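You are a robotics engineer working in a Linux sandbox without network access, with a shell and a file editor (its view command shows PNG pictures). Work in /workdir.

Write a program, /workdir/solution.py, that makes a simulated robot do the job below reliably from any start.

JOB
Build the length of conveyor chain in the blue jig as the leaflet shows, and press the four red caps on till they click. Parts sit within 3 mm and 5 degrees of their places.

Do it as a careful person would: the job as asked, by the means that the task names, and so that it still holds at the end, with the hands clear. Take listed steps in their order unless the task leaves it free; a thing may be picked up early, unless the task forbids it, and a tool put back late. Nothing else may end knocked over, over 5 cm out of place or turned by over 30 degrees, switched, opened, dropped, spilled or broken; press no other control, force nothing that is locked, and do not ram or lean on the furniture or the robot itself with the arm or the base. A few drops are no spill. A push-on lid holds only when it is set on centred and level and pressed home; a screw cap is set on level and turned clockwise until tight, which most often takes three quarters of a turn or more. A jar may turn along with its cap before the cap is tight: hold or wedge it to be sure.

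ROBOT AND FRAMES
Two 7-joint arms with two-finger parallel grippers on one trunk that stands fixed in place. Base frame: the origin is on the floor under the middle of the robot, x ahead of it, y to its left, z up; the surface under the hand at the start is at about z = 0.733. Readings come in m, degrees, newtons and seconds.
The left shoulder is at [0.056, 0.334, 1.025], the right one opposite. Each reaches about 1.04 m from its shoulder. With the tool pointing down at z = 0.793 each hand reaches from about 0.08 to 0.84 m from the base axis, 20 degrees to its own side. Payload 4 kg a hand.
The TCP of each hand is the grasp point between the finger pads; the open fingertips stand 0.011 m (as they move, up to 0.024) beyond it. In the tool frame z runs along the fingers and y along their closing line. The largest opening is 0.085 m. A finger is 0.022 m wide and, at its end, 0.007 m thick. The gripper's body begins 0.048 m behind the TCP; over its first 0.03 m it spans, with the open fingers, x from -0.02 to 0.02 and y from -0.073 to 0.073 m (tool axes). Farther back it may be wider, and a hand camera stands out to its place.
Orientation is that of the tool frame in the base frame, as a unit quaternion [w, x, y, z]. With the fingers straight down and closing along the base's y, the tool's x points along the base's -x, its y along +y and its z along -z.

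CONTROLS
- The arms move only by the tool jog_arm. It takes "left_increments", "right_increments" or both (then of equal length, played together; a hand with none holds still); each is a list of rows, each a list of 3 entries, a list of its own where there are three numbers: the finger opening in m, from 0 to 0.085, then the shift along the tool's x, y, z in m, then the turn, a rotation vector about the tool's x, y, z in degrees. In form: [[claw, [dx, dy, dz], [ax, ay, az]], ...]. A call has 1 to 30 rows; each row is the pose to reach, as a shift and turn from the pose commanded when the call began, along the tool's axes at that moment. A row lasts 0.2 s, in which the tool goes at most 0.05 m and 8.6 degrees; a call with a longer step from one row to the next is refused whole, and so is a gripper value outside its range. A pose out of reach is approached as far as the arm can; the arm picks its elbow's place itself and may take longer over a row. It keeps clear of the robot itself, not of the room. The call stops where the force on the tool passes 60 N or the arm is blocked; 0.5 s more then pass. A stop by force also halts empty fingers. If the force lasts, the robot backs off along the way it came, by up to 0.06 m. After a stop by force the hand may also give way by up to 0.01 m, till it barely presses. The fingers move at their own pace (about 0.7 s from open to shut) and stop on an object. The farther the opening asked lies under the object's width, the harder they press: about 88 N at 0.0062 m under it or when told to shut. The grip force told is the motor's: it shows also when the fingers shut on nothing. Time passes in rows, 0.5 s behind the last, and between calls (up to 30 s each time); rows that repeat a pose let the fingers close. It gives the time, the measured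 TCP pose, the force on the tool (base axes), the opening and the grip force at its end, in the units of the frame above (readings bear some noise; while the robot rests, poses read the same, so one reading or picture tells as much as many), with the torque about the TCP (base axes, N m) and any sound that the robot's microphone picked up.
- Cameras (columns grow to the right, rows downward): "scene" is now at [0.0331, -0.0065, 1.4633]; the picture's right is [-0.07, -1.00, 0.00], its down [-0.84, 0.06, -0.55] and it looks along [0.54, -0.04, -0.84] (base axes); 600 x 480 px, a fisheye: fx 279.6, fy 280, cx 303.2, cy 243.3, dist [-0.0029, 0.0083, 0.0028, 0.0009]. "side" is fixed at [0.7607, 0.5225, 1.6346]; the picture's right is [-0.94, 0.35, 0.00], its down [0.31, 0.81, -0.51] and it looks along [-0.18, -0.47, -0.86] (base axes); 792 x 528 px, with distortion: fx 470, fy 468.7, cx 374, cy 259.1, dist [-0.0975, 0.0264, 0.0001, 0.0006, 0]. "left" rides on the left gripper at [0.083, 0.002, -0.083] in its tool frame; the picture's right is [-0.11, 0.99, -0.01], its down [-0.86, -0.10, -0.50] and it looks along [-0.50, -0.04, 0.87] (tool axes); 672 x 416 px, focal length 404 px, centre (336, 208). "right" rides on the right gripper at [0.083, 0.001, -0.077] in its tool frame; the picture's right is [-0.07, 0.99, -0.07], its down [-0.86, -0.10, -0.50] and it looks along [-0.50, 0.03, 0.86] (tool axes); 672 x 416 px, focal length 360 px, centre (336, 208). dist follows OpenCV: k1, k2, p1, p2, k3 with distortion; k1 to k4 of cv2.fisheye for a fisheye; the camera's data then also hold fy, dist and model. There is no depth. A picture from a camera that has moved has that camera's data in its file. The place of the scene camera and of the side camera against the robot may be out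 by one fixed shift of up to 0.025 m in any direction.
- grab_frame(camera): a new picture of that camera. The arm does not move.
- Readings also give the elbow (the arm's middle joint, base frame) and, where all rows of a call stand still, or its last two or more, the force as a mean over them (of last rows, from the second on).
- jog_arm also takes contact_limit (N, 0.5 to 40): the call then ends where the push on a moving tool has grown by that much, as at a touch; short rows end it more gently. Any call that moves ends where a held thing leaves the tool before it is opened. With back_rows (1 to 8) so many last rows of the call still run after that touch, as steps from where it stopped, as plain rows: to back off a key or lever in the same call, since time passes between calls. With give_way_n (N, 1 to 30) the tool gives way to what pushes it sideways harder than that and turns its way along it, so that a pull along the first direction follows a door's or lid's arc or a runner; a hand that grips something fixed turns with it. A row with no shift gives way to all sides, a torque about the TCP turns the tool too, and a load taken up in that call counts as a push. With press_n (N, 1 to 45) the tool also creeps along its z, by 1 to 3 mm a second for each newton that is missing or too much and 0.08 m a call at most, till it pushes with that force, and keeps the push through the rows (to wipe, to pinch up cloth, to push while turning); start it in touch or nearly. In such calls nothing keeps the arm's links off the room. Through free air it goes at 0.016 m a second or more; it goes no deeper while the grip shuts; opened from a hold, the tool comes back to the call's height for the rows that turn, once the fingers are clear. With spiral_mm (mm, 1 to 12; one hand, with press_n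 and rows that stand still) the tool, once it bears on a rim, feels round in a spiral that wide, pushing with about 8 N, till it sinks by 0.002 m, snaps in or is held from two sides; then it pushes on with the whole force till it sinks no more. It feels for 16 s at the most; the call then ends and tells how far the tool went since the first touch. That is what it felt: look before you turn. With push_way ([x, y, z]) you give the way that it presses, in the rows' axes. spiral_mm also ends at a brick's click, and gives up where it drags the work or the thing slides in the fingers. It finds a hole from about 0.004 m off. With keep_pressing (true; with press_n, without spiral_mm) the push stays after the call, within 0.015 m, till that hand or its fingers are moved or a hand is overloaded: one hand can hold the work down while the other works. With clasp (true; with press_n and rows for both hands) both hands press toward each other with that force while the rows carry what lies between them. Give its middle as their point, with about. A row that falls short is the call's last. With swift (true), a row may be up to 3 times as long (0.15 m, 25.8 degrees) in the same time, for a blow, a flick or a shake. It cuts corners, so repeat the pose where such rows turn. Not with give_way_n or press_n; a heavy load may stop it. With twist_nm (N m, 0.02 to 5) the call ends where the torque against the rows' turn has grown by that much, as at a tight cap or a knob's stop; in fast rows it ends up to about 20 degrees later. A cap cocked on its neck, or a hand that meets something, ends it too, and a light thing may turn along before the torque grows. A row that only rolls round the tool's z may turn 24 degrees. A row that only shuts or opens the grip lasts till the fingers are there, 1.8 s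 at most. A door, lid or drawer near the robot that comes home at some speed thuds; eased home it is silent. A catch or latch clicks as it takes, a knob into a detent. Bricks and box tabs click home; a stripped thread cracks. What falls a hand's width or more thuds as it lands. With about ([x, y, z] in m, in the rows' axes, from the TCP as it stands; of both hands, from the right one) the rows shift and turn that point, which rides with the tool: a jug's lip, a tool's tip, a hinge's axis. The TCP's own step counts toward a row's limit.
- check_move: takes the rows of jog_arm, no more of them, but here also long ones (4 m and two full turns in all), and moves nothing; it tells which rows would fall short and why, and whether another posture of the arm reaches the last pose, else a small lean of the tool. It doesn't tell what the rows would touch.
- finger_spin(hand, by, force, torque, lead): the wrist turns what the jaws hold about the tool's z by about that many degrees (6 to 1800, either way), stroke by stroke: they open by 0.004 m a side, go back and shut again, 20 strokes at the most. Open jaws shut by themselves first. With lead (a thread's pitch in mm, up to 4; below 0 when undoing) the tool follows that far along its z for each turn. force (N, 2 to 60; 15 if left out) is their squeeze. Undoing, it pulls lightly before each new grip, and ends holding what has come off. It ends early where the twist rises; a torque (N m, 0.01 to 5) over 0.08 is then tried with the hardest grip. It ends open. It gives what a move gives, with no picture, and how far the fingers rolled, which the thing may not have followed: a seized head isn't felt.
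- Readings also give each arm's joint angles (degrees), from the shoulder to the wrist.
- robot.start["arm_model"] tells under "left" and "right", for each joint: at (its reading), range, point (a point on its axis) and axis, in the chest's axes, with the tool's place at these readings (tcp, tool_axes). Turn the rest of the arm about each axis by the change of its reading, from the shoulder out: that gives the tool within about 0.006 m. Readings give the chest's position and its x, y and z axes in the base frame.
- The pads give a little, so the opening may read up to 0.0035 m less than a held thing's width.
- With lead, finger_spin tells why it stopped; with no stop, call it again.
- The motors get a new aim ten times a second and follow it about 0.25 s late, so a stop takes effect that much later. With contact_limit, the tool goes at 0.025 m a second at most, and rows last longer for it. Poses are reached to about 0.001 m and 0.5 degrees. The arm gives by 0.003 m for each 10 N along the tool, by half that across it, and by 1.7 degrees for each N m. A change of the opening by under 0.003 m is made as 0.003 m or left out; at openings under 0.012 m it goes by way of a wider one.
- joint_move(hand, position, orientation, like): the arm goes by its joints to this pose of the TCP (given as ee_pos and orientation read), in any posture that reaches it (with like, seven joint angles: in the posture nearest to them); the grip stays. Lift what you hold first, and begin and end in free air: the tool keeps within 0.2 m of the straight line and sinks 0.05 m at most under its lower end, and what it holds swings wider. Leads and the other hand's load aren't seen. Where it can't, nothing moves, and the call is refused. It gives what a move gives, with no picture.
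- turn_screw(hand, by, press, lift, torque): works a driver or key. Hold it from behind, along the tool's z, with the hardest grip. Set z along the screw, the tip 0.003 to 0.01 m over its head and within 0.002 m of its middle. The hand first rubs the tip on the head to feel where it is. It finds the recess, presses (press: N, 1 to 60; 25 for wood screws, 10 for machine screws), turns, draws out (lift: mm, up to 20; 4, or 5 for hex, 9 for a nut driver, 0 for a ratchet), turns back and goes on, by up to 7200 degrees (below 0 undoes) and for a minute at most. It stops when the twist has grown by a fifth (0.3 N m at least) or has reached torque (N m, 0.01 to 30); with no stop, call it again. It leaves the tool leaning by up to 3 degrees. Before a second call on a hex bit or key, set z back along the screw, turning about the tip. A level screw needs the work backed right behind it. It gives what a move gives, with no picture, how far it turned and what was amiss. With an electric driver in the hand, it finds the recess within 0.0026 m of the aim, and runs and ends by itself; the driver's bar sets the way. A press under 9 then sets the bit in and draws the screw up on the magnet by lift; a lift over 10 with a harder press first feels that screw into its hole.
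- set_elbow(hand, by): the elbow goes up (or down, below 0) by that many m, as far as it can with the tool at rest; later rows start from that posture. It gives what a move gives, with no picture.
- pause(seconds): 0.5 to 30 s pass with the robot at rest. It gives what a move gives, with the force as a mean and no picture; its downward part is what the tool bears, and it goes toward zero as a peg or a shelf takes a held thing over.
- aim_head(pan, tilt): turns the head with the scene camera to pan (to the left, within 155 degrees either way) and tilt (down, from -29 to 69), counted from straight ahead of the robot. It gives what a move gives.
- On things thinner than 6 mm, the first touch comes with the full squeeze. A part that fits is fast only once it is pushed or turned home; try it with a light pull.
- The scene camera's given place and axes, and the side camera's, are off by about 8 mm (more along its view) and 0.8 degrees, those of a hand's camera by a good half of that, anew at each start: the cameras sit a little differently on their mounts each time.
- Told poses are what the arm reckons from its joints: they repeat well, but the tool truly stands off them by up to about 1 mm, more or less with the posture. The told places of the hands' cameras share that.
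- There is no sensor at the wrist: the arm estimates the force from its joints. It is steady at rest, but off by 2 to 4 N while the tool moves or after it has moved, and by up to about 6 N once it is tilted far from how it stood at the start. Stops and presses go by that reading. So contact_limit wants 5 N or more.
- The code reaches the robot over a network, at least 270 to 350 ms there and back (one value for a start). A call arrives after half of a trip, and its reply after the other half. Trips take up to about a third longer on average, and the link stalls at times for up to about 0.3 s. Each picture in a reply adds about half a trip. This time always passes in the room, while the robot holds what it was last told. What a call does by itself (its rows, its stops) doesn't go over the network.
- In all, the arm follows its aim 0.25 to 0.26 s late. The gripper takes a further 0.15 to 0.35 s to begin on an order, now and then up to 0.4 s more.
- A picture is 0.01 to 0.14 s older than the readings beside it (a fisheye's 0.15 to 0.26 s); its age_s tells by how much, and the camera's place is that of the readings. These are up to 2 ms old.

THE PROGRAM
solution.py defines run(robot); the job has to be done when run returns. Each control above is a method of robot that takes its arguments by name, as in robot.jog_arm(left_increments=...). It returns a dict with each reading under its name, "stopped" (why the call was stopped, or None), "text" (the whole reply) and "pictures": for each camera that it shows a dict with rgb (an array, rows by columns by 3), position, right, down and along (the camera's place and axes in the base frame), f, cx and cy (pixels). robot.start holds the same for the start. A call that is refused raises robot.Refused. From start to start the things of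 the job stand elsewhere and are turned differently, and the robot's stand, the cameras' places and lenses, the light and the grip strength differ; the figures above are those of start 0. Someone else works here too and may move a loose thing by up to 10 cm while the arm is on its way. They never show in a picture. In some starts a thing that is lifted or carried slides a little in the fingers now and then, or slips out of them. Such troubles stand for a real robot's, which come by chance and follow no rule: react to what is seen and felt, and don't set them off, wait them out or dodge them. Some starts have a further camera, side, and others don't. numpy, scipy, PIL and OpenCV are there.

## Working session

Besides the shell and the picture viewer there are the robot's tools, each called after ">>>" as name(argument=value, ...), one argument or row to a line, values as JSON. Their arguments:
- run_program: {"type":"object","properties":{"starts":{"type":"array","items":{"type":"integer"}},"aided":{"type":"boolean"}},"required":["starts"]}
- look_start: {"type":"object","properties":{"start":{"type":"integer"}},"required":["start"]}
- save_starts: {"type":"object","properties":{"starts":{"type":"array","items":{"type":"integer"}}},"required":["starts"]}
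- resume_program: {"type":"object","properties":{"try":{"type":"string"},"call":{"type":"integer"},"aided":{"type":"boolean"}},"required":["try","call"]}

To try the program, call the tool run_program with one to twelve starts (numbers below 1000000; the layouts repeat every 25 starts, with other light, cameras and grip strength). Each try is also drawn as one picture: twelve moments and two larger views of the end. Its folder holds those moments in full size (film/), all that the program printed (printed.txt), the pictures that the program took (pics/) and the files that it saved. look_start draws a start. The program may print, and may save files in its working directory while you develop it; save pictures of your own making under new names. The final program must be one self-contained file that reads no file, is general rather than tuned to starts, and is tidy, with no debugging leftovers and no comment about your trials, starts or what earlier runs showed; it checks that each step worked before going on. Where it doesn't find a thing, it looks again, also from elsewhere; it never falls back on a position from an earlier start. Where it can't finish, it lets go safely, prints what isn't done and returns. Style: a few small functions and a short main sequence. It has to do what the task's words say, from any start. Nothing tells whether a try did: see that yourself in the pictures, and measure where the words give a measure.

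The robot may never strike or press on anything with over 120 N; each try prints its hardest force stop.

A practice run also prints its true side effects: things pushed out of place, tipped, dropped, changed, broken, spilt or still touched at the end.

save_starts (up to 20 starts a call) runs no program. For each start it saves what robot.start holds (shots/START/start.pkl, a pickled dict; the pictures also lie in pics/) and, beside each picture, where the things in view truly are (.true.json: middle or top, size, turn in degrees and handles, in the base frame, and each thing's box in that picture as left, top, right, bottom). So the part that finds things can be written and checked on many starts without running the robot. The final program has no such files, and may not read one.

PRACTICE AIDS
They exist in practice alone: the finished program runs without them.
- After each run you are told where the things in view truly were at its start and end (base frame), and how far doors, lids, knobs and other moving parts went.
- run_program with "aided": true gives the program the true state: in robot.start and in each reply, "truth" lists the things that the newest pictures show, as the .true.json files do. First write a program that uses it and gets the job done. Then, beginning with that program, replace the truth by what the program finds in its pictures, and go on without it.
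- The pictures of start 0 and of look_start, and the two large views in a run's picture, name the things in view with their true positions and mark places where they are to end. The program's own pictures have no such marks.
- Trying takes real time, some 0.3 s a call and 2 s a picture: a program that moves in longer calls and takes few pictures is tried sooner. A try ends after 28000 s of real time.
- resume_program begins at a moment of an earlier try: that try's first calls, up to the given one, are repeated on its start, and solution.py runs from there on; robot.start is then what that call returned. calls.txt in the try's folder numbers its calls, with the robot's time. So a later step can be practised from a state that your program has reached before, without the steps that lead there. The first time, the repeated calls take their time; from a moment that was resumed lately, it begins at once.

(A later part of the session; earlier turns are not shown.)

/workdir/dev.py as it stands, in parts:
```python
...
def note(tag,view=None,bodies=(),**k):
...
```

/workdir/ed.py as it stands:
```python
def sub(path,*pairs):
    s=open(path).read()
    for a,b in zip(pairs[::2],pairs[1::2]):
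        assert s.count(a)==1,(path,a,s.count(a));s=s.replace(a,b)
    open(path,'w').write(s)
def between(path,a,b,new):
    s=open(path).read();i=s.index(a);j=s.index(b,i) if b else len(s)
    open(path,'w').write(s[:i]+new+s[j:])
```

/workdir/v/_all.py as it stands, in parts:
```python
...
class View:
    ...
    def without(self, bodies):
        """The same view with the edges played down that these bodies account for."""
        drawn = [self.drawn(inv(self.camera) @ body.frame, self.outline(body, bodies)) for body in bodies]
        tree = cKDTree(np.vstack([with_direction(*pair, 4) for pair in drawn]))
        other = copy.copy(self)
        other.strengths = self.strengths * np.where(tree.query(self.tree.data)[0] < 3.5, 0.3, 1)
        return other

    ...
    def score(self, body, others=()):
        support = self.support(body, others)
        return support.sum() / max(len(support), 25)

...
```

```bash
cd /workdir && cat src/e_scene.py
```

```text
# ---------------------------------------------------------------- what stands on the table

Sighting = namedtuple("Sighting", "weight distance fallen")
# What to look for from above: kinds, tilts, the level they lie on, rings (radius, half length) and the rings' height.
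OUTLINES = [(["pin link", "bush link"], [0], 0, [(14.85, HALF)], 3),
            (["inner plate", "outer plate"], [0], RACK_HEIGHT, [(14.85, HALF)], 3),
            (["roller"], [0], 0, [(15.7, 0), (10.3, 0)], 16), (["cap"], [0, 180], 0, [(11.3, 0)], 9)]
LEVEL = (3, 3, 0, 0, 0, 6)  # how far a fit may shift and turn a part that lies level
TABLE_FRONT = 0.33  # from the jig's middle
# Kept clear of, counted from the jig: the wall on the right, and the other kit with its leaflet on the left.
WALL = pose((-0.53, 0, 0))
BOUNDS = Shape([slab(0, 900, a=200, b=900, x=-720), slab(0, 60, a=200, b=600, x=770),
                slab(0, 330, a=200, b=300, x=750, y=-450)], spacing=100)


def flesh(part):
    """Points that lie well within the part's plate or wall."""
    shape = part.shape
    return apply(part.frame, ring(shape.slabs[0][:2].mean(), 0.8 * shape.radius, shape.half, 0, 0, 0, 4 * MM)[0])


def has_colour(view, part):
    colours = colour_of(view.tint(flesh(part)))
    return STEPS[part.kind].colour in colours and "red" not in colour_of(view.tint([part.middle])) - colours


def levelled(part):
    """The part turned the short way into one of the poses in which it can lie on a bare table."""
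    tilt = np.radians(min(STEPS[part.kind].tilts, key=lambda tilt: abs(tilt - tilt_of(part.frame))))
    side = unit(part.frame[2, :3] * (not part.shape.half, 1, 0))
    up = part.frame[:3, :3] @ (np.cos(tilt) * UP + np.sin(tilt) * side)
    return part.turned(unit(np.cross(up, UP)) * np.degrees(np.arccos(min(up[2], 1))))


def rocked(part):
    """The part tipped by various angles about its length and across it."""
    along = unit(np.cross(UP, np.cross(part.frame[:3, 0], UP)) + 1e-6)
    return [part.turned(roll * along + pitch * np.cross(UP, along))
            for roll, pitch in grid(range(-40, 41, 20), range(-30, 31, 15))]


def touches(part, bodies):
    return clearance(part.points, [body for body in bodies if body is not part]).min() < 3 * MM


def blue_patch(view, level):
    """The frame and the scale of a blue patch that is shaped like the jig, or None."""
    for blueness in (0.5, 0.35, 0.25, 0.18):
        mask = np.uint8(view.tints[..., :2].sum(2) < -blueness)
        for contour in cv2.findContours(mask, cv2.RETR_EXTERNAL, cv2.CHAIN_APPROX_NONE)[0]:
            middle, sides, angle = cv2.minAreaRect(np.float32(view.on_level(contour[:, 0], level + 0.012)[:, :2]))
            if 0.29 < max(sides) < 0.39 and 3.8 * min(sides) < max(sides) < 5.5 * min(sides) \
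                    and view.inside(contour, 1).all():
                return pose((*middle, level), (0, 0, (angle + 90 * np.argmax(sides)) % 180)), max(sides) / 0.337
    return None


def fit_jig(view, jig):
    """The jig where this view shows it, starting from a rough pose."""
    ray = jig.middle - view.camera[:3, 3]
    trials = [view.slide(jig.at(pose(share * ray) @ jig.frame @ pose(turn=(0, 0, turn))), 0.025)
              for share, turn in grid(np.linspace(-0.036, 0.036, 7), np.linspace(-2, 2, 5))]
    return view.fitted(max(trials, key=lambda trial: trial[0])[1], [10, 10, 10, 1, 1, 2])


class Calibration:
    """Finds the jig's pose, the kit's scale and how the cameras sit on the hands, from views of jig and fingers."""

    def __init__(self, arms, frame, scale):
        self.arms, self.frame, self.first_scale, self.marks = arms, frame, scale, []
        self.take(np.zeros(17))

    def take(self, values):
        for arm, step in zip(self.arms, values[5:].reshape(2, 6)):
            arm.mount = nudged(arm.told_mount, step * [4 * MM, 4 * MM, 4 * MM, 0.5, 0.5, 0.5])
        self.scale = self.first_scale + 0.05 * values[4]
        self.jig_frame = self.frame @ pose(0.015 * values[:3], (0, 0, 3 * values[3]))

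    def misses(self, values):
        self.take(values)
        misses = [values]
        for arm, view, kind, points, pixels in self.marks:
            view.mount = arm.mount
            places = apply(self.jig_frame, points * self.scale) if kind == "jig" else points
            miss = view.project(places) - pixels
            shared = 0.7 * miss.mean(0) * (kind == "jig")  # what the arm's own error explains
            misses.append((miss - shared).ravel() / 0.7)
        return np.concatenate(misses)

    def add(self, arm, view):
        """Takes one more view into account; false if the jig does not show in it."""
        jig = fit_jig(view, Body("jig", kit_shapes(self.scale)["jig"], self.jig_frame))
        support = view.support(jig)
        if support.sum() < max(100, 0.3 * len(support)):
            return False
        points = view.outline(jig)[0][::len(support) // 10]
        self.marks.append((arm, view, "jig", points / self.scale, view.project(apply(jig.frame, points))))
        for finger in view.fingers:
            tip = np.array([[0, 0.008, 0.002]])
            seen = view.fitted(view.slide(finger, 0.008, stride=1)[1], [3, 3, 3, 0.3, 0.3, 0.3])
            self.marks.append((arm, view, "finger", apply(finger.frame, tip), view.project(apply(seen.frame, tip))))
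        self.take(least_squares(self.misses, np.zeros(17), loss="soft_l1").x)
        return True


class Scene:
    """The fixed things, the parts that lie loose and the parts that are built in."""
    LOW, HIGH = (0.22, -0.66), (1.1, 0.56)

    def __init__(self, jig_frame, scale):
        self.scale, self.shapes, self.table = scale, kit_shapes(scale), jig_frame[2, 3]
        self.jig = Body("jig", self.shapes["jig"], jig_frame)
        self.tall, self.racks, self.loose, self.built = [Body("bounds", BOUNDS, jig_frame)], [], [], []
        self.sightings, self.blocked = {}, []  # how each part was seen; tool poses that met something unforeseen

    @property
    def fixed(self):
        return [self.jig] + self.tall + self.racks

    def things(self, but=None):
        return [body for body in self.fixed + self.built + self.loose if body is not but]

    def of_kind(self, kind):
        return [part for part in self.loose if part.kind == kind]

    def wanted(self, kind):
        return len(STEPS[kind].seats) - sum(part.kind == kind for part in self.built)

    def lacks(self, kind):
        return len(self.of_kind(kind)) < self.wanted(kind)

    def forget(self, part):
        self.loose = [other for other in self.loose if other is not part]

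    def stubborn(self, part):
        """Whether gripping has failed there again and again."""
        return sum(norm(tool[:3, 3] - part.middle) < 0.04 for tool in self.blocked) > 2

    def carried(self, part):
        return raised(part.frame, self.table + CARRY - part.points[:, 2].min())

    def find_leaflet(self, view):
        """The score and the body of the best match for the leaflet that stands behind the jig."""
        trials = [view.slide(Body("leaflet", shape, pose(self.jig.frame[:3, 3], (0, 0, yaw - 90))
                                  @ pose((0, 0.245, 0), (62, 0, 0))), 0.07)
                  for shape in map(leaflet_shape, np.arange(0.84, 1.13, 0.02)) for yaw in np.arange(-18, 19, 1.5)]
        return max(trials, key=lambda trial: trial[0])

    def guesses(self, view):
        """Parts that the level outlines in the view could belong to."""
        plan, size = Plan(view, self.table, self.LOW, self.HIGH), self.scale * MM
        for kinds, tilts, level, rings, height in OUTLINES:
            rings = np.multiply(rings, size)
            around = ring(0, rings[0, 0] + 0.008, rings[0, 1], 0, 0, 0, 0.004)[0]
            for place, yaw in plan.search(rings, level + height * size, np.arange(0, 180, 6 if rings[0, 1] else 180)):
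                frame = pose(place - UP * height * size, (0, 0, yaw))
                on_wood = view.tint(apply(frame, around))[0] > 0.05
                if on_wood == (level > 0) or not rings[0, 1]:
                    for kind, tilt in itertools.product(kinds, tilts):
                        yield Body(kind, self.shapes[kind], frame @ laid(self.shapes[kind], tilt))

    def tumbled(self, view, kind):
        """The likeliest poses in the view for a part of that kind that has fallen somewhere."""
        shape, trials = self.shapes[kind], []
        ways = [pose(turn=(0, 0, yaw)) @ laid(shape, tilt) for tilt in STEPS[kind].tilts + (60,) * ("link" in kind)
                for yaw in distinct_yaws(shape, tilt, 9 if shape.half else 18)]
        for spot in view.on_level(grid(*(np.arange(56, side, 102) for side in view.size)), self.table + 0.004):
            reach = 56 * apply(inv(view.camera), spot)[2] / view.focal
            slid = [view.slide(Body(kind, shape, pose(spot) @ way), reach, margin=-1000) for way in ways if reach < 0.1]
            trials += best(3, (trial for trial in slid if trial[0] > 0.35 and has_colour(view, trial[1])))
        return [part for _, part in best(14, (trial for trial in trials if self.in_sight(view, trial[1], self.tall)))]

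    def landed(self, view, part, things):
        """The part moved along the line of sight to each height at which it lies on the table or on a thing."""
        ray = view.camera[:3, 3] - part.middle
        shifts = np.outer(np.arange(0.3, 70) * MM + self.table - part.points[:, 2].min(), ray / ray[2])
        free = clearance(part.points[::4] + shifts[:, None], things).min(1) > -0.7 * MM
        return [part.at(pose(shift) @ part.frame) for shift in shifts[free & ~np.r_[False, free[:-1]]]]

    def settled(self, view, part, things):
        """A fallen part fitted to the view: level, unless it clearly leans on one of the things."""
        def merit(fit, bonus):
            play = min(clearance(fit.points, things).min(), fit.points[:, 2].min() - self.table)
            edge_on = "plate" in fit.kind and abs(unit(fit.middle - view.camera[:3, 3]) @ fit.frame[:3, 2]) < 0.5
            return (view.score(fit) + bonus) * (-3.3 * MM < play < 2 * MM and not edge_on), fit

        plain = view.fitted(view.slide(self.landed(view, levelled(part), [])[0], 0.006)[1], LEVEL)
        near = [thing for thing in things if thing.distance(plain.points).min() < 0.006]
        fits = [merit(view.fitted(start, LEVEL, near), 0.1) for start in [plain] + self.landed(view, plain, things)]
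        if near and all(score < 0.9 for score, _ in fits):
            for _, start in best(4, (view.slide(start, 0.012) for start in rocked(part))):
                rough = view.fitted(start, [4, 4, 8, 10, 10, 8])
                fits += [merit(rough, 0)] + [merit(view.fitted(start, [2, 2, 1, 5, 5, 3], near), 0.04)
                                             for start in self.landed(view, rough, things)]
        return best(1, fits)[0][1]

    def in_sight(self, view, part, things):
        middle = apply(part.frame, [UP * 0.005])
        return (apply(inv(self.jig.frame), part.middle)[1] < TABLE_FRONT
                and view.inside(view.project(middle[0]), 10) and not view.behind_fingers(middle)[0]
                and not view.hidden(middle, things, steps=np.arange(0, 0.4, 0.008))[0])

    def judged(self, view, part, fallen):
        """How well the view bears the part out (0 to 1; None if it can't tell), and the part fitted to it."""
        others, doubt = self.fixed + self.built, 0
        if not self.in_sight(view, part, self.tall if fallen else others):
            return None, part
        if (fallen or part not in self.loose) and not has_colour(view, part):
            return 0.0, part
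        if fallen:
            things = others + [other for other in self.loose if norm(other.middle - part.middle) > 0.008]
            view = view.without(tuple(things))
            part = self.settled(view, part, things)
            on_leaflet = view.hidden(view.on_level(view.project(flesh(part)), self.table + MM), self.tall).mean() > 0.2
            doubt = 0.06 * (norm(levelled(part).frame - part.frame) > 0.1) + 0.2 * on_leaflet
        else:
            part = view.fitted(view.slide(part, 0.004, others)[1], LEVEL, others)
        support = view.support(part, others)
        return support.mean() - doubt if len(support) > 0.6 * len(view.outline(part, margin=-1000)[0]) else None, part

    def notice(self, view, lost=None, thorough=False):
        """Brings the list of loose parts up to date with the view; returns those that it shows."""
        eye, claims, guesses = view.camera[:3, 3], [], self.loose + list(self.guesses(view))
        if thorough:
            guesses += self.tumbled(view.without(tuple(self.things())), lost)
        for guess in (guess for guess in guesses if self.wanted(guess.kind)):
            known = self.sightings.get(guess)
            fresh = not any(norm(other.middle - guess.middle) < 0.008 for other in self.loose)
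            fallen = known.fallen if known else guess.kind == lost and fresh
            score, part = self.judged(view, guess, fallen)
            if score is not None and score > (0.38 if known else 0.5 if fallen and not part.shape.half else 0.55):
                weight = (score - 0.35) * len(view.outline(part)[0]) ** 0.5
                self.sightings[part] = Sighting(weight, norm(part.middle - eye), fallen)
                claims.append(part)
            elif known and (score is None or norm(part.middle - eye) > 1.5 * known.distance and score > 0.2):
                claims.append(guess)
        before, self.loose = self.loose, []
        for part in sorted(claims, key=self.sightings.get, reverse=True):
            alike = [other for other in self.built if STEPS[other.kind].colour == STEPS[part.kind].colour]
            overlap = (clearance(flesh(part), self.of_kind(part.kind)) < -MM).mean()
            if overlap < 0.15 and not any(view.coincide(part, other) for other in self.loose + alike):
                self.loose.append(part)
        return [part for part in self.loose if part not in before]

    def free_spots(self):
        """The roomiest places on the table, one on each side before the jig."""
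        sides = [apply(self.jig.frame, grid(along, np.linspace(0.1, 0.18, 5), [0.005]))
                 for along in (np.linspace(0.02, 0.18, 9), np.linspace(-0.22, -0.04, 10))]
        return [spots[clearance(spots, self.things(), 0.2).argmax()] - 0.005 * UP for spots in sides]

    def place_rack(self):
        """The rack runs along the row of plates."""
        places = [part.frame[:2, 3] for part in self.loose if "plate" in part.kind]
        places = np.array([place for place in places if norm(place - np.median(places, 0)) < 0.19])
        if len(places) > 1:
            x, y = np.linalg.svd(places - places.mean(0))[2][0]
            frame = pose((*places.mean(0), self.table), (0, 0, np.degrees(np.arctan2(y, x))))
            self.racks = [Body("rack", rack_shape(np.ptp(places @ (x, y)) / MM / 2 + 22), frame)]

    def seat(self, kind, number):
        """Where a part belongs, set on the posts as they were last seen."""
        frame = self.jig.frame @ pose(np.array([number * HALF, 0, STEPS[kind].height]) * MM * self.scale)
        carriers = [body for body in [self.jig] + self.built if body.kind in STEPS[kind].carriers]
        if not carriers:
            return frame
        posts = np.array([apply(inv(frame) @ body.frame, (x, y, 0))[:2]
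                          for body in carriers for _, _, r, _, _, x, y, _ in body.shape.slabs if r and x])
        ends = [posts[norm(posts - (k * self.shapes[kind].half, 0), axis=1).argmin()] for k in BOTH]
        x, y = ends[0] - ends[1]
        return frame @ pose((*np.mean(ends, 0), 0), (0, 0, np.degrees(np.arctan2(y, x))))

    def register(self, view, held=()):
        """Lines the view up with the jig; returns the change from the scene's frame to the arm's own reckoning."""
        change = view.fitted(self.jig, [1, 1, 0.1, 0.1, 0.1, 0.2], self.built + list(held)).frame @ inv(self.jig.frame)
        view.tool = inv(change) @ view.tool
        return change
```

```bash
cd /workdir && cat src/g_work.py; cat story.py show.py
```

```text
# ---------------------------------------------------------------- the work

SQUEEZE = 0.007
TRIES = 10
# Where each hand looks first: outward and back from the jig's middle, from what distance, heading and lean.
SURVEY = [(0, 0.1, 0.4, 0, 15), (0.04, 0, 0.235, -80, 15), (0.02, 0.01, 0.245, 0, 45),
          (0.22, 0.12, 0.42, 0, 15), (0.3, 0, 0.42, 0, 30), (0.25, -0.2, 0.42, 0, 45)]


class Worker:
    """Works with one hand at a time while the other is parked."""

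    def __init__(self, robot):
        self.arms = self.left, self.right = [Arm(robot, side) for side in PARKS]
        self.arm, self.scene, self.grip = self.right, None, None

    def go(self, arm, tool):
        """Brings an empty hand, wide open, to the pose."""
        (self.left if arm is self.right else self.right).park()
        self.arm = arm
        if arm.opening < FULL_GAP:
            arm.jog(opening=FULL_GAP)
        arm.travel(tool)

    def look_at(self, target, distance, heading, lean, arms=None):
        """A view of the target from the hand that has it easiest, or None if neither can get there."""
        options = [(*arm.viewpoint(target, distance, heading, lean), arm) for arm in arms or self.arms]
        _, tool, arm = min(options, key=lambda option: option[0] + 1.5 * (option[2] is not self.arm))
        with contextlib.suppress(Trouble):
            if tool is not None:
                self.go(arm, tool)
                return arm.look()
        return None

    def find_jig(self):
        for distance, y, x in grid((0.4, 0.48), (-0.03, 0.12, -0.18), (0.58, 0.7, 0.46)):
            view = self.look_at((x, y, ROUGH_TABLE), distance, 0, 30)
            patch = view and blue_patch(view, ROUGH_TABLE)
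            calibration = patch and Calibration(self.arms, *patch)
            if calibration and calibration.add(self.arm, view):
                return calibration, view
        raise Trouble("the jig was not found")

    def survey(self):
        """Calibrates the cameras on the jig and looks over the table."""
        calibration, view = self.find_jig()
        views, frame = [(self.arm, view)], calibration.jig_frame
        for arm in self.arms:
            arm.linkage.wall, arm.tall_things = frame @ WALL, [Body("bounds", BOUNDS, frame)]
        for arm in (self.right, self.left):
            aims = [(apply(frame, (x * arm.outward, y, 0)), distance, heading * arm.outward, lean)
                    for x, y, distance, heading, lean in SURVEY]
            taken = list(filter(None, (self.look_at(*aim, [arm]) for aim in aims)))
            if not any([calibration.add(arm, view) for view in taken]):
                raise Trouble(f"the {arm.side} camera does not show the jig")
            views += [(arm, view) for view in taken]
        self.scene = scene = Scene(calibration.jig_frame, calibration.scale)
        self.find_leaflet()
        for arm, view in views:
            view.mount, arm.floor, arm.tall_things = arm.mount, scene.table + CARRY - 0.015, scene.tall
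            scene.notice(view)
        note("survey", counts=[len(scene.of_kind(kind)) for kind in STEPS], scale=scene.scale)
        for kind in STEPS:
            scene.place_rack()
            self.search(kind)

    def find_leaflet(self):
        scene, matches = self.scene, []
        for heading, lean in ((0, 55), (-25, 55), (25, 50)):
            view = self.look_at(scene.jig.frame[:3, 3] + (0.23, 0, 0), 0.47, heading, lean)
            matches += [scene.find_leaflet(view)] if view else []
            note("leaflet", score=matches[-1][0])
            if any(score > 0.5 for score, _ in matches):
                break
        scene.tall += [leaflet for _, leaflet in best(1, matches)]
        scene.notice(self.arm.view)

    def search(self, kind):
        """Looks for missing parts of that kind, under the hand and then all over the table; true if none is missing."""
        scene = self.scene
        here = np.r_[self.arm.tool[:2, 3], scene.table]
        spots = sorted(apply(scene.jig.frame, grid((-0.38, -0.12, 0.14, 0.42), (0.22, 0.04, -0.14, -0.32), [0])),
                       key=lambda spot: norm(spot - here))
        aims = [(here, 0.26, 0, 25), (here, 0.26, 75, 10), (here, 0.26, -75, 10), (here, 0.36, 0, 40)]
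        for aim in aims + [(spot, distance, 0, lean) for distance, lean in ((0.3, 25), (0.42, 45)) for spot in spots]:
            view = self.look_at(*aim) if scene.lacks(kind) else None
            for thorough in (False, True):
                if view and scene.lacks(kind):
                    scene.notice(view, kind, thorough)
                    note("search", view, scene.of_kind(kind), lost=kind if thorough else None, lacks=scene.lacks(kind))
        return not scene.lacks(kind)

    def plan(self, kind, number):
        """Chooses the handiest part of that kind, or one that has fallen on the jig, and the hand and grip for it."""
        scene, parts = self.scene, self.scene.of_kind(kind)
        in_the_way = [part for part in parts if touches(part, [scene.jig] + scene.built)]
        for regrips in (0, 3):
            planner = Planner(self.arms, scene, kind, number, regrips)
            choice = min((planner.choose(arm, part) for arm in self.arms for part in in_the_way or parts),
                         key=lambda choice: choice.cost + 0.3 * (choice.arm is not self.arm))
            if np.isfinite(choice.cost):
                break
        return planner, choice

    def approach(self, planner, choice):
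        """Brings the hand over the part and chooses the grip anew by a close look."""
        for _ in range(3):
            _, arm, part, grip, _ = choice
            self.go(arm, self.scene.carried(part) @ grip.frame)
            view = arm.look()
            seen = [other for other in self.scene.notice(view)
                    if other.kind == part.kind and norm(other.middle - part.middle) < 0.012]
            note("close", view, seen, cost=choice.cost, tilt=[round(tilt_of(other.frame)) for other in seen])
            if not seen:
                self.scene.forget(part)
                self.scene.blocked.append(part.frame @ grip.frame)
                raise Trouble(f"the {part.kind} is no longer where it was")
            choice = planner.choose(arm, seen[0])
            if np.isinf(choice.cost):
                break
            if norm(turn_of(inv(arm.aim) @ choice.part.frame @ choice.grip.frame)) < 25:
                return choice
        raise Trouble(f"there is no room to grip the {part.kind}")

    def pick(self, part, grip):
        arm, tool, high = self.arm, part.frame @ grip.frame, self.scene.carried(part) @ grip.frame
        arm.jog(high, grip.width + PLAY, rest=4)
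        if not (arm.jog(pose(0.015 * (UP - tool[2, 1] * tool[:3, 1])) @ tool, step=0.005, contact_limit=10)
                and arm.lower(tool, 2.5 * MM * ("plate" in part.kind), 2.5 * MM)):
            self.scene.blocked.append(tool)
            raise Trouble(f"the fingers met something on their way to the {part.kind}")
        arm.jog(opening=grip.width - SQUEEZE)
        self.scene.forget(part)
        if not (arm.gripping and -0.0045 < arm.gap - grip.width < 0.004):
            self.scene.blocked.append(tool)
            raise Trouble(f"the fingers missed the {part.kind}")
        arm.held, self.grip = part.at(inv(arm.tool) @ part.frame), grip
        arm.held.frame[1, 3] = inv(grip.frame)[1, 3]
        if not arm.jog(high, step=0.012):
            raise Trouble(f"the {part.kind} could not be lifted")

    def poke(self, arm, tool):
        self.go(arm, raised(tool, max(0.04, arm.floor + 0.04 - tool[2, 3])))
        arm.jog(opening=0)
        return arm.jog(raised(tool, 0.02), step=0.005, contact_limit=10) and arm.lower(tool, 0.006, 0.012)

    def drag(self, part):
        """Slides the part away from what hems it in."""
        self.scene.forget(part)
        self.scene.blocked.clear()
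        arm, tool, shift = choose_drag(self.arms, self.scene, part)
        note("drag", shift=shift / MM)
        if self.poke(arm, tool):
            arm.press(10, 1, goal=pose(shift) @ arm.aim, step=0.003)
        arm.rise()

    def handiest(self, frames):
        """The one of these frames to which the held part is best brought; its own frame is turned to suit."""
        arm, turns = self.arm, symmetries(self.arm.held.shape)
        costs = pose_costs(arm, self.scene, np.array(frames)[:, None] @ turns @ self.grip.frame, self.grip.width + PLAY)
        if np.isinf(costs.min()):
            raise Trouble(f"the {arm.held.kind} can't be brought to its place with this grip")
        k, turn = np.unravel_index(costs.argmin(), costs.shape)
        arm.held.frame = arm.held.frame @ inv(turns[turn])
        self.grip = self.grip._replace(frame=turns[turn] @ self.grip.frame)
        return frames[k]

    def set_down(self, frames):
        arm, frame = self.arm, self.handiest(frames)
        arm.travel(self.scene.carried(arm.held.at(frame)) @ self.grip.frame)
        arm.jog(raised(frame, 0.02) @ self.grip.frame, step=0.005, contact_limit=10)
        arm.lower(frame @ self.grip.frame, 0.008, 0.006)
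        arm.let_go()

    def free_hand(self):
        """After a mishap: lifts the hand clear and puts what it still holds on the table."""
        try:
            if self.arm.held:
                self.arm.rise()
                self.set_down([pose(spot + 0.006 * UP, (0, 0, yaw))
                               for spot in self.scene.free_spots() for yaw in range(0, 180, 20)])
        except Trouble:
            if self.arm.held:
                raise
        self.arm.let_go()

    def hover(self, seat):
        """Carries the part to where the camera sees both it and its seat."""
        arm = self.arm
        above = self.scene.carried(arm.held.at(seat)) @ inv(arm.held.frame)
        marks = apply(seat, np.vstack([arm.held.shape.points[::9] * (1, 1, 0) + UP * z for z in (0, 0.02)]))

        def merit(shift):
            view = arm.view.moved(pose(shift) @ above, arm.gap)
            shown = view.inside(view.project(marks), 40) & ~view.behind_fingers(marks)
            shown &= ~view.hidden(marks, [arm.held.at(view.tool @ arm.held.frame)], MM)
            return shown.mean() - 2 * norm(shift) - arm.linkage.strain(view.tool)

        shifts = grid(np.linspace(-0.06, 0.06, 7), np.linspace(-0.06, 0.06, 7), [0])
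        arm.travel(pose(max(shifts, key=merit)) @ above)

    def sight(self, number):
        """Measures the part in the fingers and its seat in one picture; returns the tool's pose for seating it."""
        arm, scene = self.arm, self.scene
        view = arm.look()
        part = view.slide(arm.held.at(view.tool @ arm.held.frame), 0.01)[1]
        yaw = 3 if part.shape.half else 0
        part = view.refitted(part, [2, 2, 0, 1, 1, yaw], [3, 3, 5, 8, 8, 2 * yaw])
        note("held", view, [part], was=arm.held.frame, now=inv(view.tool) @ part.frame)
        if view.score(part) < 0.25:
            raise Trouble(f"the {part.kind} does not sit in the fingers as it should")
        arm.held = part.at(inv(view.tool) @ part.frame)
        change = scene.register(view, [part])
        part = part.at(view.tool @ arm.held.frame)
        for body in scene.built:
            others = [scene.jig, part] + [other for other in scene.built if other is not body]
            if body.kind in STEPS[part.kind].carriers:
                body.frame = view.fitted(body, [0.5, 0.5, 0, 0, 0, 1], others).frame
        note("seat", view, [scene.jig, part] + scene.built, change=change, jig=scene.jig.frame)
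        return change @ scene.seat(part.kind, number) @ inv(arm.held.frame)

    def insert(self, goal):
        """Lowers the part onto its seat, feeling round where it lands on a rim; false if it stays short."""
        arm, step, size = self.arm, STEPS[self.arm.held.kind], self.scene.scale * MM
        slack = step.slack * size
        arm.jog(raised(goal, (CHAIN_TOP + 5 - step.height) * size), step=0.005, rest=1, contact_limit=15)
        arm.lower(goal, 2 * MM, slack)
        before = np.inf
        note("short", mm=(arm.tool - goal)[:3, 3] / MM)
        while slack < arm.over(goal) < before - 1.5 * MM:
            before = arm.over(goal)
            arm.press(10, 2, spiral_mm=3)
            note("short", mm=(arm.tool - goal)[:3, 3] / MM)
        return arm.over(goal) <= slack

    def place(self, kind, number):
        arm, seat = self.arm, self.handiest([self.scene.seat(kind, number)])
        self.left.clicked = self.right.clicked = False
        for _ in range(3):
            self.hover(seat)
            if self.insert(self.sight(number)):
                break
            arm.rise()
        else:
            raise Trouble(f"the {kind} did not go onto its seat")
        if kind == "cap":
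            arm.press(42, 12)
        arm.let_go()

    def seated(self, kind, number, felt):
        """Whether a look shows such a part on the seat; if it was not felt to go in, it must show edges of its own."""
        scene, others = self.scene, [self.scene.jig] + self.scene.built
        part = Body(kind, scene.shapes[kind], scene.seat(kind, number))
        aims = [(part.middle, 0.2, heading, lean) for heading, lean in ((0, 10), (60, 30), (-60, 45))]
        for view in filter(None, itertools.starmap(self.look_at, aims)):
            scene.register(view, [part])
            seen = view.refitted(part, [1, 1, 0, 0, 0, 1], [0.7, 0.7, 5, 1, 1, 1], others)
            note("check", view, [seen] + others, was=part.frame, now=seen.frame, colour=has_colour(view, seen))
            low = (seen.frame - part.frame)[2, 3] < (1.5 * STEPS[kind].slack + 4 * (kind == "cap")) * MM
            shown = view.score(seen, others) > 0.35 and (felt or view.without(others).score(seen, others) > 0.22)
            if low and shown and has_colour(view, seen):
                scene.built.append(view.fitted(part, [1, 1, 0, 0, 0, 1], others))
                return True
        return False

    def press_cap(self, cap):
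        """Presses on the cap with the shut fingers' tips, unless it has clicked already."""
        arm, scene = self.arm, self.scene
        tools = poking_tools(apply(cap.frame, UP * cap.shape.high))
        for _ in range(2):
            if not any(arm.clicked for arm in self.arms):
                if self.poke(arm, tools[pose_costs(arm, scene, tools, 0, cap).argmin()]):
                    arm.press(45, 12)
                arm.rise()
        return any(arm.clicked for arm in self.arms)

    def attempt(self, kind, number):
        """Takes a part to its seat, or one step toward that; true if it is now built in."""
        try:
            planner, choice = self.plan(kind, number)
            if np.isinf(choice.cost) or self.scene.stubborn(choice.part):
                self.drag(choice.part)
                return False
            choice = self.approach(planner, choice)
            self.pick(choice.part, choice.grip)
            if not choice.stopover:
                self.place(kind, number)
                return self.seated(kind, number, felt=True)
            self.set_down([choice.stopover.release])
        except Trouble as trouble:
            print(f"Trying again: {trouble}.")
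            self.free_hand()
        return False

    def fit(self, kind, number):
        note("=====", kind=kind, number=number)
        for retry in range(TRIES):
            missing = (retry or not self.scene.of_kind(kind)) and not self.search(kind)
            if missing and self.seated(kind, number, felt=False):
                return
            if not self.scene.of_kind(kind):
                raise Trouble(f"no further {kind} was found")
            if self.attempt(kind, number):
                return
        raise Trouble(f"the {kind} could not be built in")

    def withdraw(self):
        """Lowers what is still held till it rests, lets go and takes the hand clear."""
        arm = self.arm
        with contextlib.suppress(Trouble):
            if arm.held:
                arm.jog(raised(arm.aim, self.scene.table - arm.aim[2, 3]), step=0.003, contact_limit=6)
        with contextlib.suppress(Trouble):
            arm.let_go()
            arm.park()


def run(robot):
    worker = Worker(robot)
    jobs = [(kind, number) for kind, step in STEPS.items() for number in step.seats]
    try:
        worker.survey()
        for kind, number in list(jobs):
            worker.fit(kind, number)
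            if kind != "cap" or worker.press_cap(worker.scene.built[-1]):
                jobs.remove((kind, number))
    except Trouble as trouble:
        print(f"Giving up: {trouble}.")
    worker.withdraw()
    print("Not fitted: " + ", ".join(kind for kind, _ in jobs) if jobs else "The chain is built and its caps clicked.")
# story.py RUN [starts]: one line for each seat that had trouble
import glob,re,sys,itertools
for f in sorted(glob.glob(f'runs/{sys.argv[1]}_*/notes.txt')):
    st=f.split('start')[1].split('/')[0]
    if sys.argv[2:] and st not in sys.argv[2:]: continue
    for sec in open(f).read().split('===== kind=')[1:]:
        ev=[];n=0
        for l in sec.split('\n')[1:]:
            if l.startswith('DROP'): ev.append('D')
            elif l.startswith('drag'): ev.append('DRAG')
            elif l.startswith('search'):
                n+='lost=None' in l
                if 'lacks=False' in l: ev.append('s%d%s'%(n,'' if 'lost=None' in l else 'T'));n=0
            elif l.startswith(('close','PRINT Try','PRINT Giv','check')):
                if n: ev.append('s%dFAIL'%n);n=0
                if l.startswith('close'): ev.append('c%s(%s;%s)'%(l.split()[1][1:],l.split('tilt=')[1].strip('[]'),round(float(re.search(r'cost=(\S+)',l).group(1)))))
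                elif l.startswith('check'): ev.append('K')
                elif len(l)>22: ev.append('!'+next((w for w in('slipped','missed','longer','met','room','lies','sit','onto','brought','held up','lifted') if w in l),l[6:]))
        if len(ev)>2: print(st,sec.split(' number')[0],*ev)
# show.py run:n1,n2 run:n3 ... [plain] [z=2] [box=u,v,r] [cols=2]: views with the noted bodies
from load import *
opt=dict(a.split('=') for a in sys.argv[1:] if '=' in a);plain='plain' in sys.argv;ims=[]
for a in [a for a in sys.argv[1:] if ':' in a]:
    d,which=a.split(':');d=d.replace('_','_start') if 'start' not in d else d
    L=run_log(d);n=sum(e['t']=='view' for e in L);which=[int(w)%n for w in which.split(',')]
    V,cal=run_views(d,which);sh=kit_shapes(cal['scale']) if cal else None
    for v in V:
        B=[];tag=''
        for e in L:
            if e['t']=='note' and e['no']==v.no:
                v.tool=e['tool'];B=[Body(k,sh[k],f) for k,f in e['bodies'] if k in sh];tag=e['tag']
        ims.append(dbg.overlay(S,v,[] if plain else B,z=float(opt.get('z',1)),box=eval(opt['box']) if 'box' in opt else None,text=f'{d[9:]}:{v.no} {v.side} {tag}'))
dbg.sheet(ims,int(opt.get('cols',2)),'v/show.png')
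```

```bash
cd /workdir && python3 - <<'E'
from ed import *
sub('src/g_work.py',"""            shown = view.score(seen, others) > 0.35 and (felt or view.without(others).score(seen, others) > 0.22)
""","""            shown = view.score(seen, others) > 0.35 and (felt or view.without(others).score(seen, others) > 0.22)
""","scene, others = self.scene, [self.scene.jig] + self.scene.built","scene, others = self.scene, (self.scene.jig, *self.scene.built)",
'note("check", view, [seen] + others,','note("check", view, [seen, *others],')
E
python3 story.py 018; grep -h DRAG runs/018_*/notes.txt
```

```text
101 pin link c14(0;1) !slipped s1 c16(0;0) K
101 bush link c25(0;0) D s1 c27(0;1) K
101 roller c39(0;1) D s1 c41(0;1) K
101 cap c71(0;1) D s1 c73(0;1) K
101 cap c79(180;17) D s2 c82(180;16) s1T c84(90;7) s1 c86(0;1) K
102 pin link c14(0;1) !slipped s1 c16(0;0) D s1T c18(0;1) K
102 pin link c21(103;11) s1T c23(103;6) s1 c25(0;0) K
102 cap c73(0;1) D s6 c80(;1) !longer s1T c82(0;1) K
102 cap c88(90;8) D s1 c90(180;17) s1T c92(90;7) s1 c94(0;1) K
103 bush link c23(0;0) !missed s1 c25(0;0) K
103 roller c37(0;1) D s1T c39(0;1) K
103 roller c48(90;8) s1 c50(0;1) K
103 inner plate c53(0;1) K DRAG s1
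103 inner plate s4 DRAG s1 c65(0;2) D s1T c67(0;1) K
103 outer plate c70(0;1) D s1T DRAG s1T c73(0;1) K DRAG s1
103 outer plate c77(;1) !longer s5T c83(0;1) K
103 cap c86(0;1) D s1 c88(0;1) K
103 cap c91(0;1) D s36FAIL K K K
104 pin link c14(0;1) !missed s1 c16(0;1) K
104 inner plate c49(0;1) K DRAG s1
104 inner plate c56(0;1) D s1T c58(0;1) K DRAG s1
104 outer plate c65(0;3) K K K s1T DRAG s1T DRAG s1T c74(0;3) K K K s4T c83(12;2) K K
104 cap c87(0;0) !onto s1 c92(0;0) K
104 cap c95(0;1) K K K s1T c101(;9) !longer s4T c106(;10) !longer s4T c111(;6) !longer s3T DRAG s1T c116(;2) !longer s1T c118(;4) !longer s4T c123(;13) !longer s4T DRAG s3T c131(;16) !longer !Giving up: the cap could not be built in.
106 pin link c14(0;1) !missed s1 c16(0;1) K
106 bush link c25(0;0) D s1 c27(0;0) K
106 bush link c30(0;1) !slipped s1 c32(0;1) K
106 inner plate c53(0;1) K DRAG s1
106 inner plate c57(0;1) D s1T c59(0;1) K
106 inner plate c62(14;1) K DRAG s1
106 outer plate c66(0;1) D s1T c68(0;1) K
106 cap c74(0;1) D s1 c76(0;1) K
107 pin link c14(0;1) D s1 c16(0;1) K
107 bush link c25(0;0) D s7T c33(0;0) K
107 bush link c36(0;0) D s1T c38(0;1) K
107 outer plate c68(0;2) D s1T c70(0;1) K DRAG s1T
107 outer plate DRAG s1T DRAG s1T DRAG s1T DRAG s1T DRAG s1T DRAG s1T DRAG s1T DRAG s1T DRAG s1T DRAG !Giving up: the outer plate could not be built in.
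108 pin link c14(0;1) D s1 c16(0;0) K
108 pin link c19(0;1) !slipped s1 c21(0;1) K
108 roller c33(;0) !longer c34(0;1) K
108 roller c37(0;1) D s2T c40(0;1) K
108 roller c52(90;9) s1 c54(0;1) K DRAG s1
108 inner plate c58(0;1) D s1T c60(0;1) K
108 inner plate c63(0;1) !slipped s1T c65(0;1) K
108 cap c77(0;1) D s1 c79(0;1) K
108 cap c82(0;1) D s2 c85(0;1) K
108 cap c88(180;17) s1T c90(90;7) s1 c92(0;1) K
108 cap c95(180;17) D s2T c98(90;7) s1 c100(0;1) K
112 pin link c14(0;1) K DRAG s1
112 roller c30(0;1) !missed s1 c32(0;1) K
112 roller c44(0;1) D s1T c46(0;1) K
112 roller c49(90;7) s1 c51(0;1) K DRAG s1
112 inner plate c58(0;1) D s1T c60(13;1) K
113 roller c35(0;1) D s1 c37(0;1) K
113 inner plate c52(0;1) D s2T c55(0;0) K
113 outer plate c61(0;1) K DRAG s1
116 pin link c17(0;1) D s1T c19(103;6) !met c20(103;8) !slipped s1T c22(103;6) s1 c24(0;0) K
116 roller c42(0;1) K DRAG s1
116 roller c49(0;1) D s1 c51(0;1) K
116 roller c54(0;1) K DRAG s1
116 inner plate c58(0;1) D s1 c60(0;1) K
116 inner plate c63(5;1) D s1 c65(10;1) K
116 inner plate c68(0;2) D s1 c70(0;3) K
116 outer plate c73(0;1) K DRAG s1
116 cap c86(0;1) D s36FAIL K K K c126(0;1) K
116 cap s36FAIL K K K
121 bush link c20(0;0) D s1 c22(0;0) !missed s1 c24(0;0) K
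121 roller c33(0;1) D s1 c35(0;1) K
121 roller c50(0;1) K DRAG s1
121 inner plate DRAG s1 DRAG s1 c62(0;4) D s1T c64(12;3) K
123 pin link c17(0;0) !missed s1 c19(0;0) K
123 bush link c28(;1) !longer s1 c30(0;2) K
123 roller c33(0;1) K DRAG s1
123 inner plate c52(0;1) D s1T c54(0;1) K
123 inner plate c57(0;1) D s1T c59(0;1) K
123 outer plate c65(0;1) D s1T c67(0;1) K
123 outer plate c70(0;1) D s1T c72(0;1) K
123 cap c81(0;1) K DRAG s1
123 cap c85(0;1) D s1 c87(;17) !longer s1 c89(180;17) s1T c91(90;7) s1 c93(0;1) K
PREDRAG kind=inner plate at=[631.5, -349.52, 748.24]
POSTDRAG by=[18.02, 4.16, 0.02]
PREDRAG kind=outer plate at=[650.32, 19.78, 733.26]
POSTDRAG by=[147.6, -279.31, 15.0]
PREDRAG kind=inner plate at=[589.3, -320.81, 738.39]
POSTDRAG by=[-13.31, 13.03, -1.52]
PREDRAG kind=outer plate at=[708.31, -292.51, 738.39]
POSTDRAG by=[17.99, 3.01, 0.01]
PREDRAG kind=inner plate at=[559.42, -348.8, 739.53]
POSTDRAG by=[-14.09, 7.38, 0.01]
PREDRAG kind=outer plate at=[606.08, -376.02, 739.53]
POSTDRAG by=[-13.77, 6.66, 0.01]
PREDRAG kind=outer plate at=[837.8, -252.2, 756.12]
POSTDRAG by=[27.35, 4.42, -5.24]
PREDRAG kind=inner plate at=[512.69, -436.84, 748.22]
POSTDRAG by=[-12.6, 0.17, 0.02]
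PREDRAG kind=pin link at=[590.32, 241.03, 756.69]
POSTDRAG by=[22.23, 2.26, 0.01]
PREDRAG kind=inner plate at=[564.48, -394.9, 751.74]
POSTDRAG by=[-0.9, -12.55, 3.78]
PREDRAG kind=outer plate at=[720.65, -387.53, 754.57]
POSTDRAG by=[-16.26, -5.58, -0.01]
PREDRAG kind=roller at=[482.09, -479.81, 744.31]
POSTDRAG by=[18.27, 0.53, -0.1]
PREDRAG kind=inner plate at=[590.85, -380.58, 753.65]
POSTDRAG by=[7.83, -14.47, 2.82]
PREDRAG kind=outer plate at=[757.8, -388.43, 753.65]
POSTDRAG by=[-16.46, -0.87, 0.0]
PREDRAG kind=inner plate at=[622.62, -227.57, 744.4]
POSTDRAG by=[-16.15, 0.27, -0.01]
PREDRAG kind=roller at=[403.35, -175.0, 737.99]
POSTDRAG by=[20.49, 4.51, -0.07]
PREDRAG kind=cap at=[778.99, 107.67, 737.04]
POSTDRAG by=[18.36, 0.46, 0.02]
```

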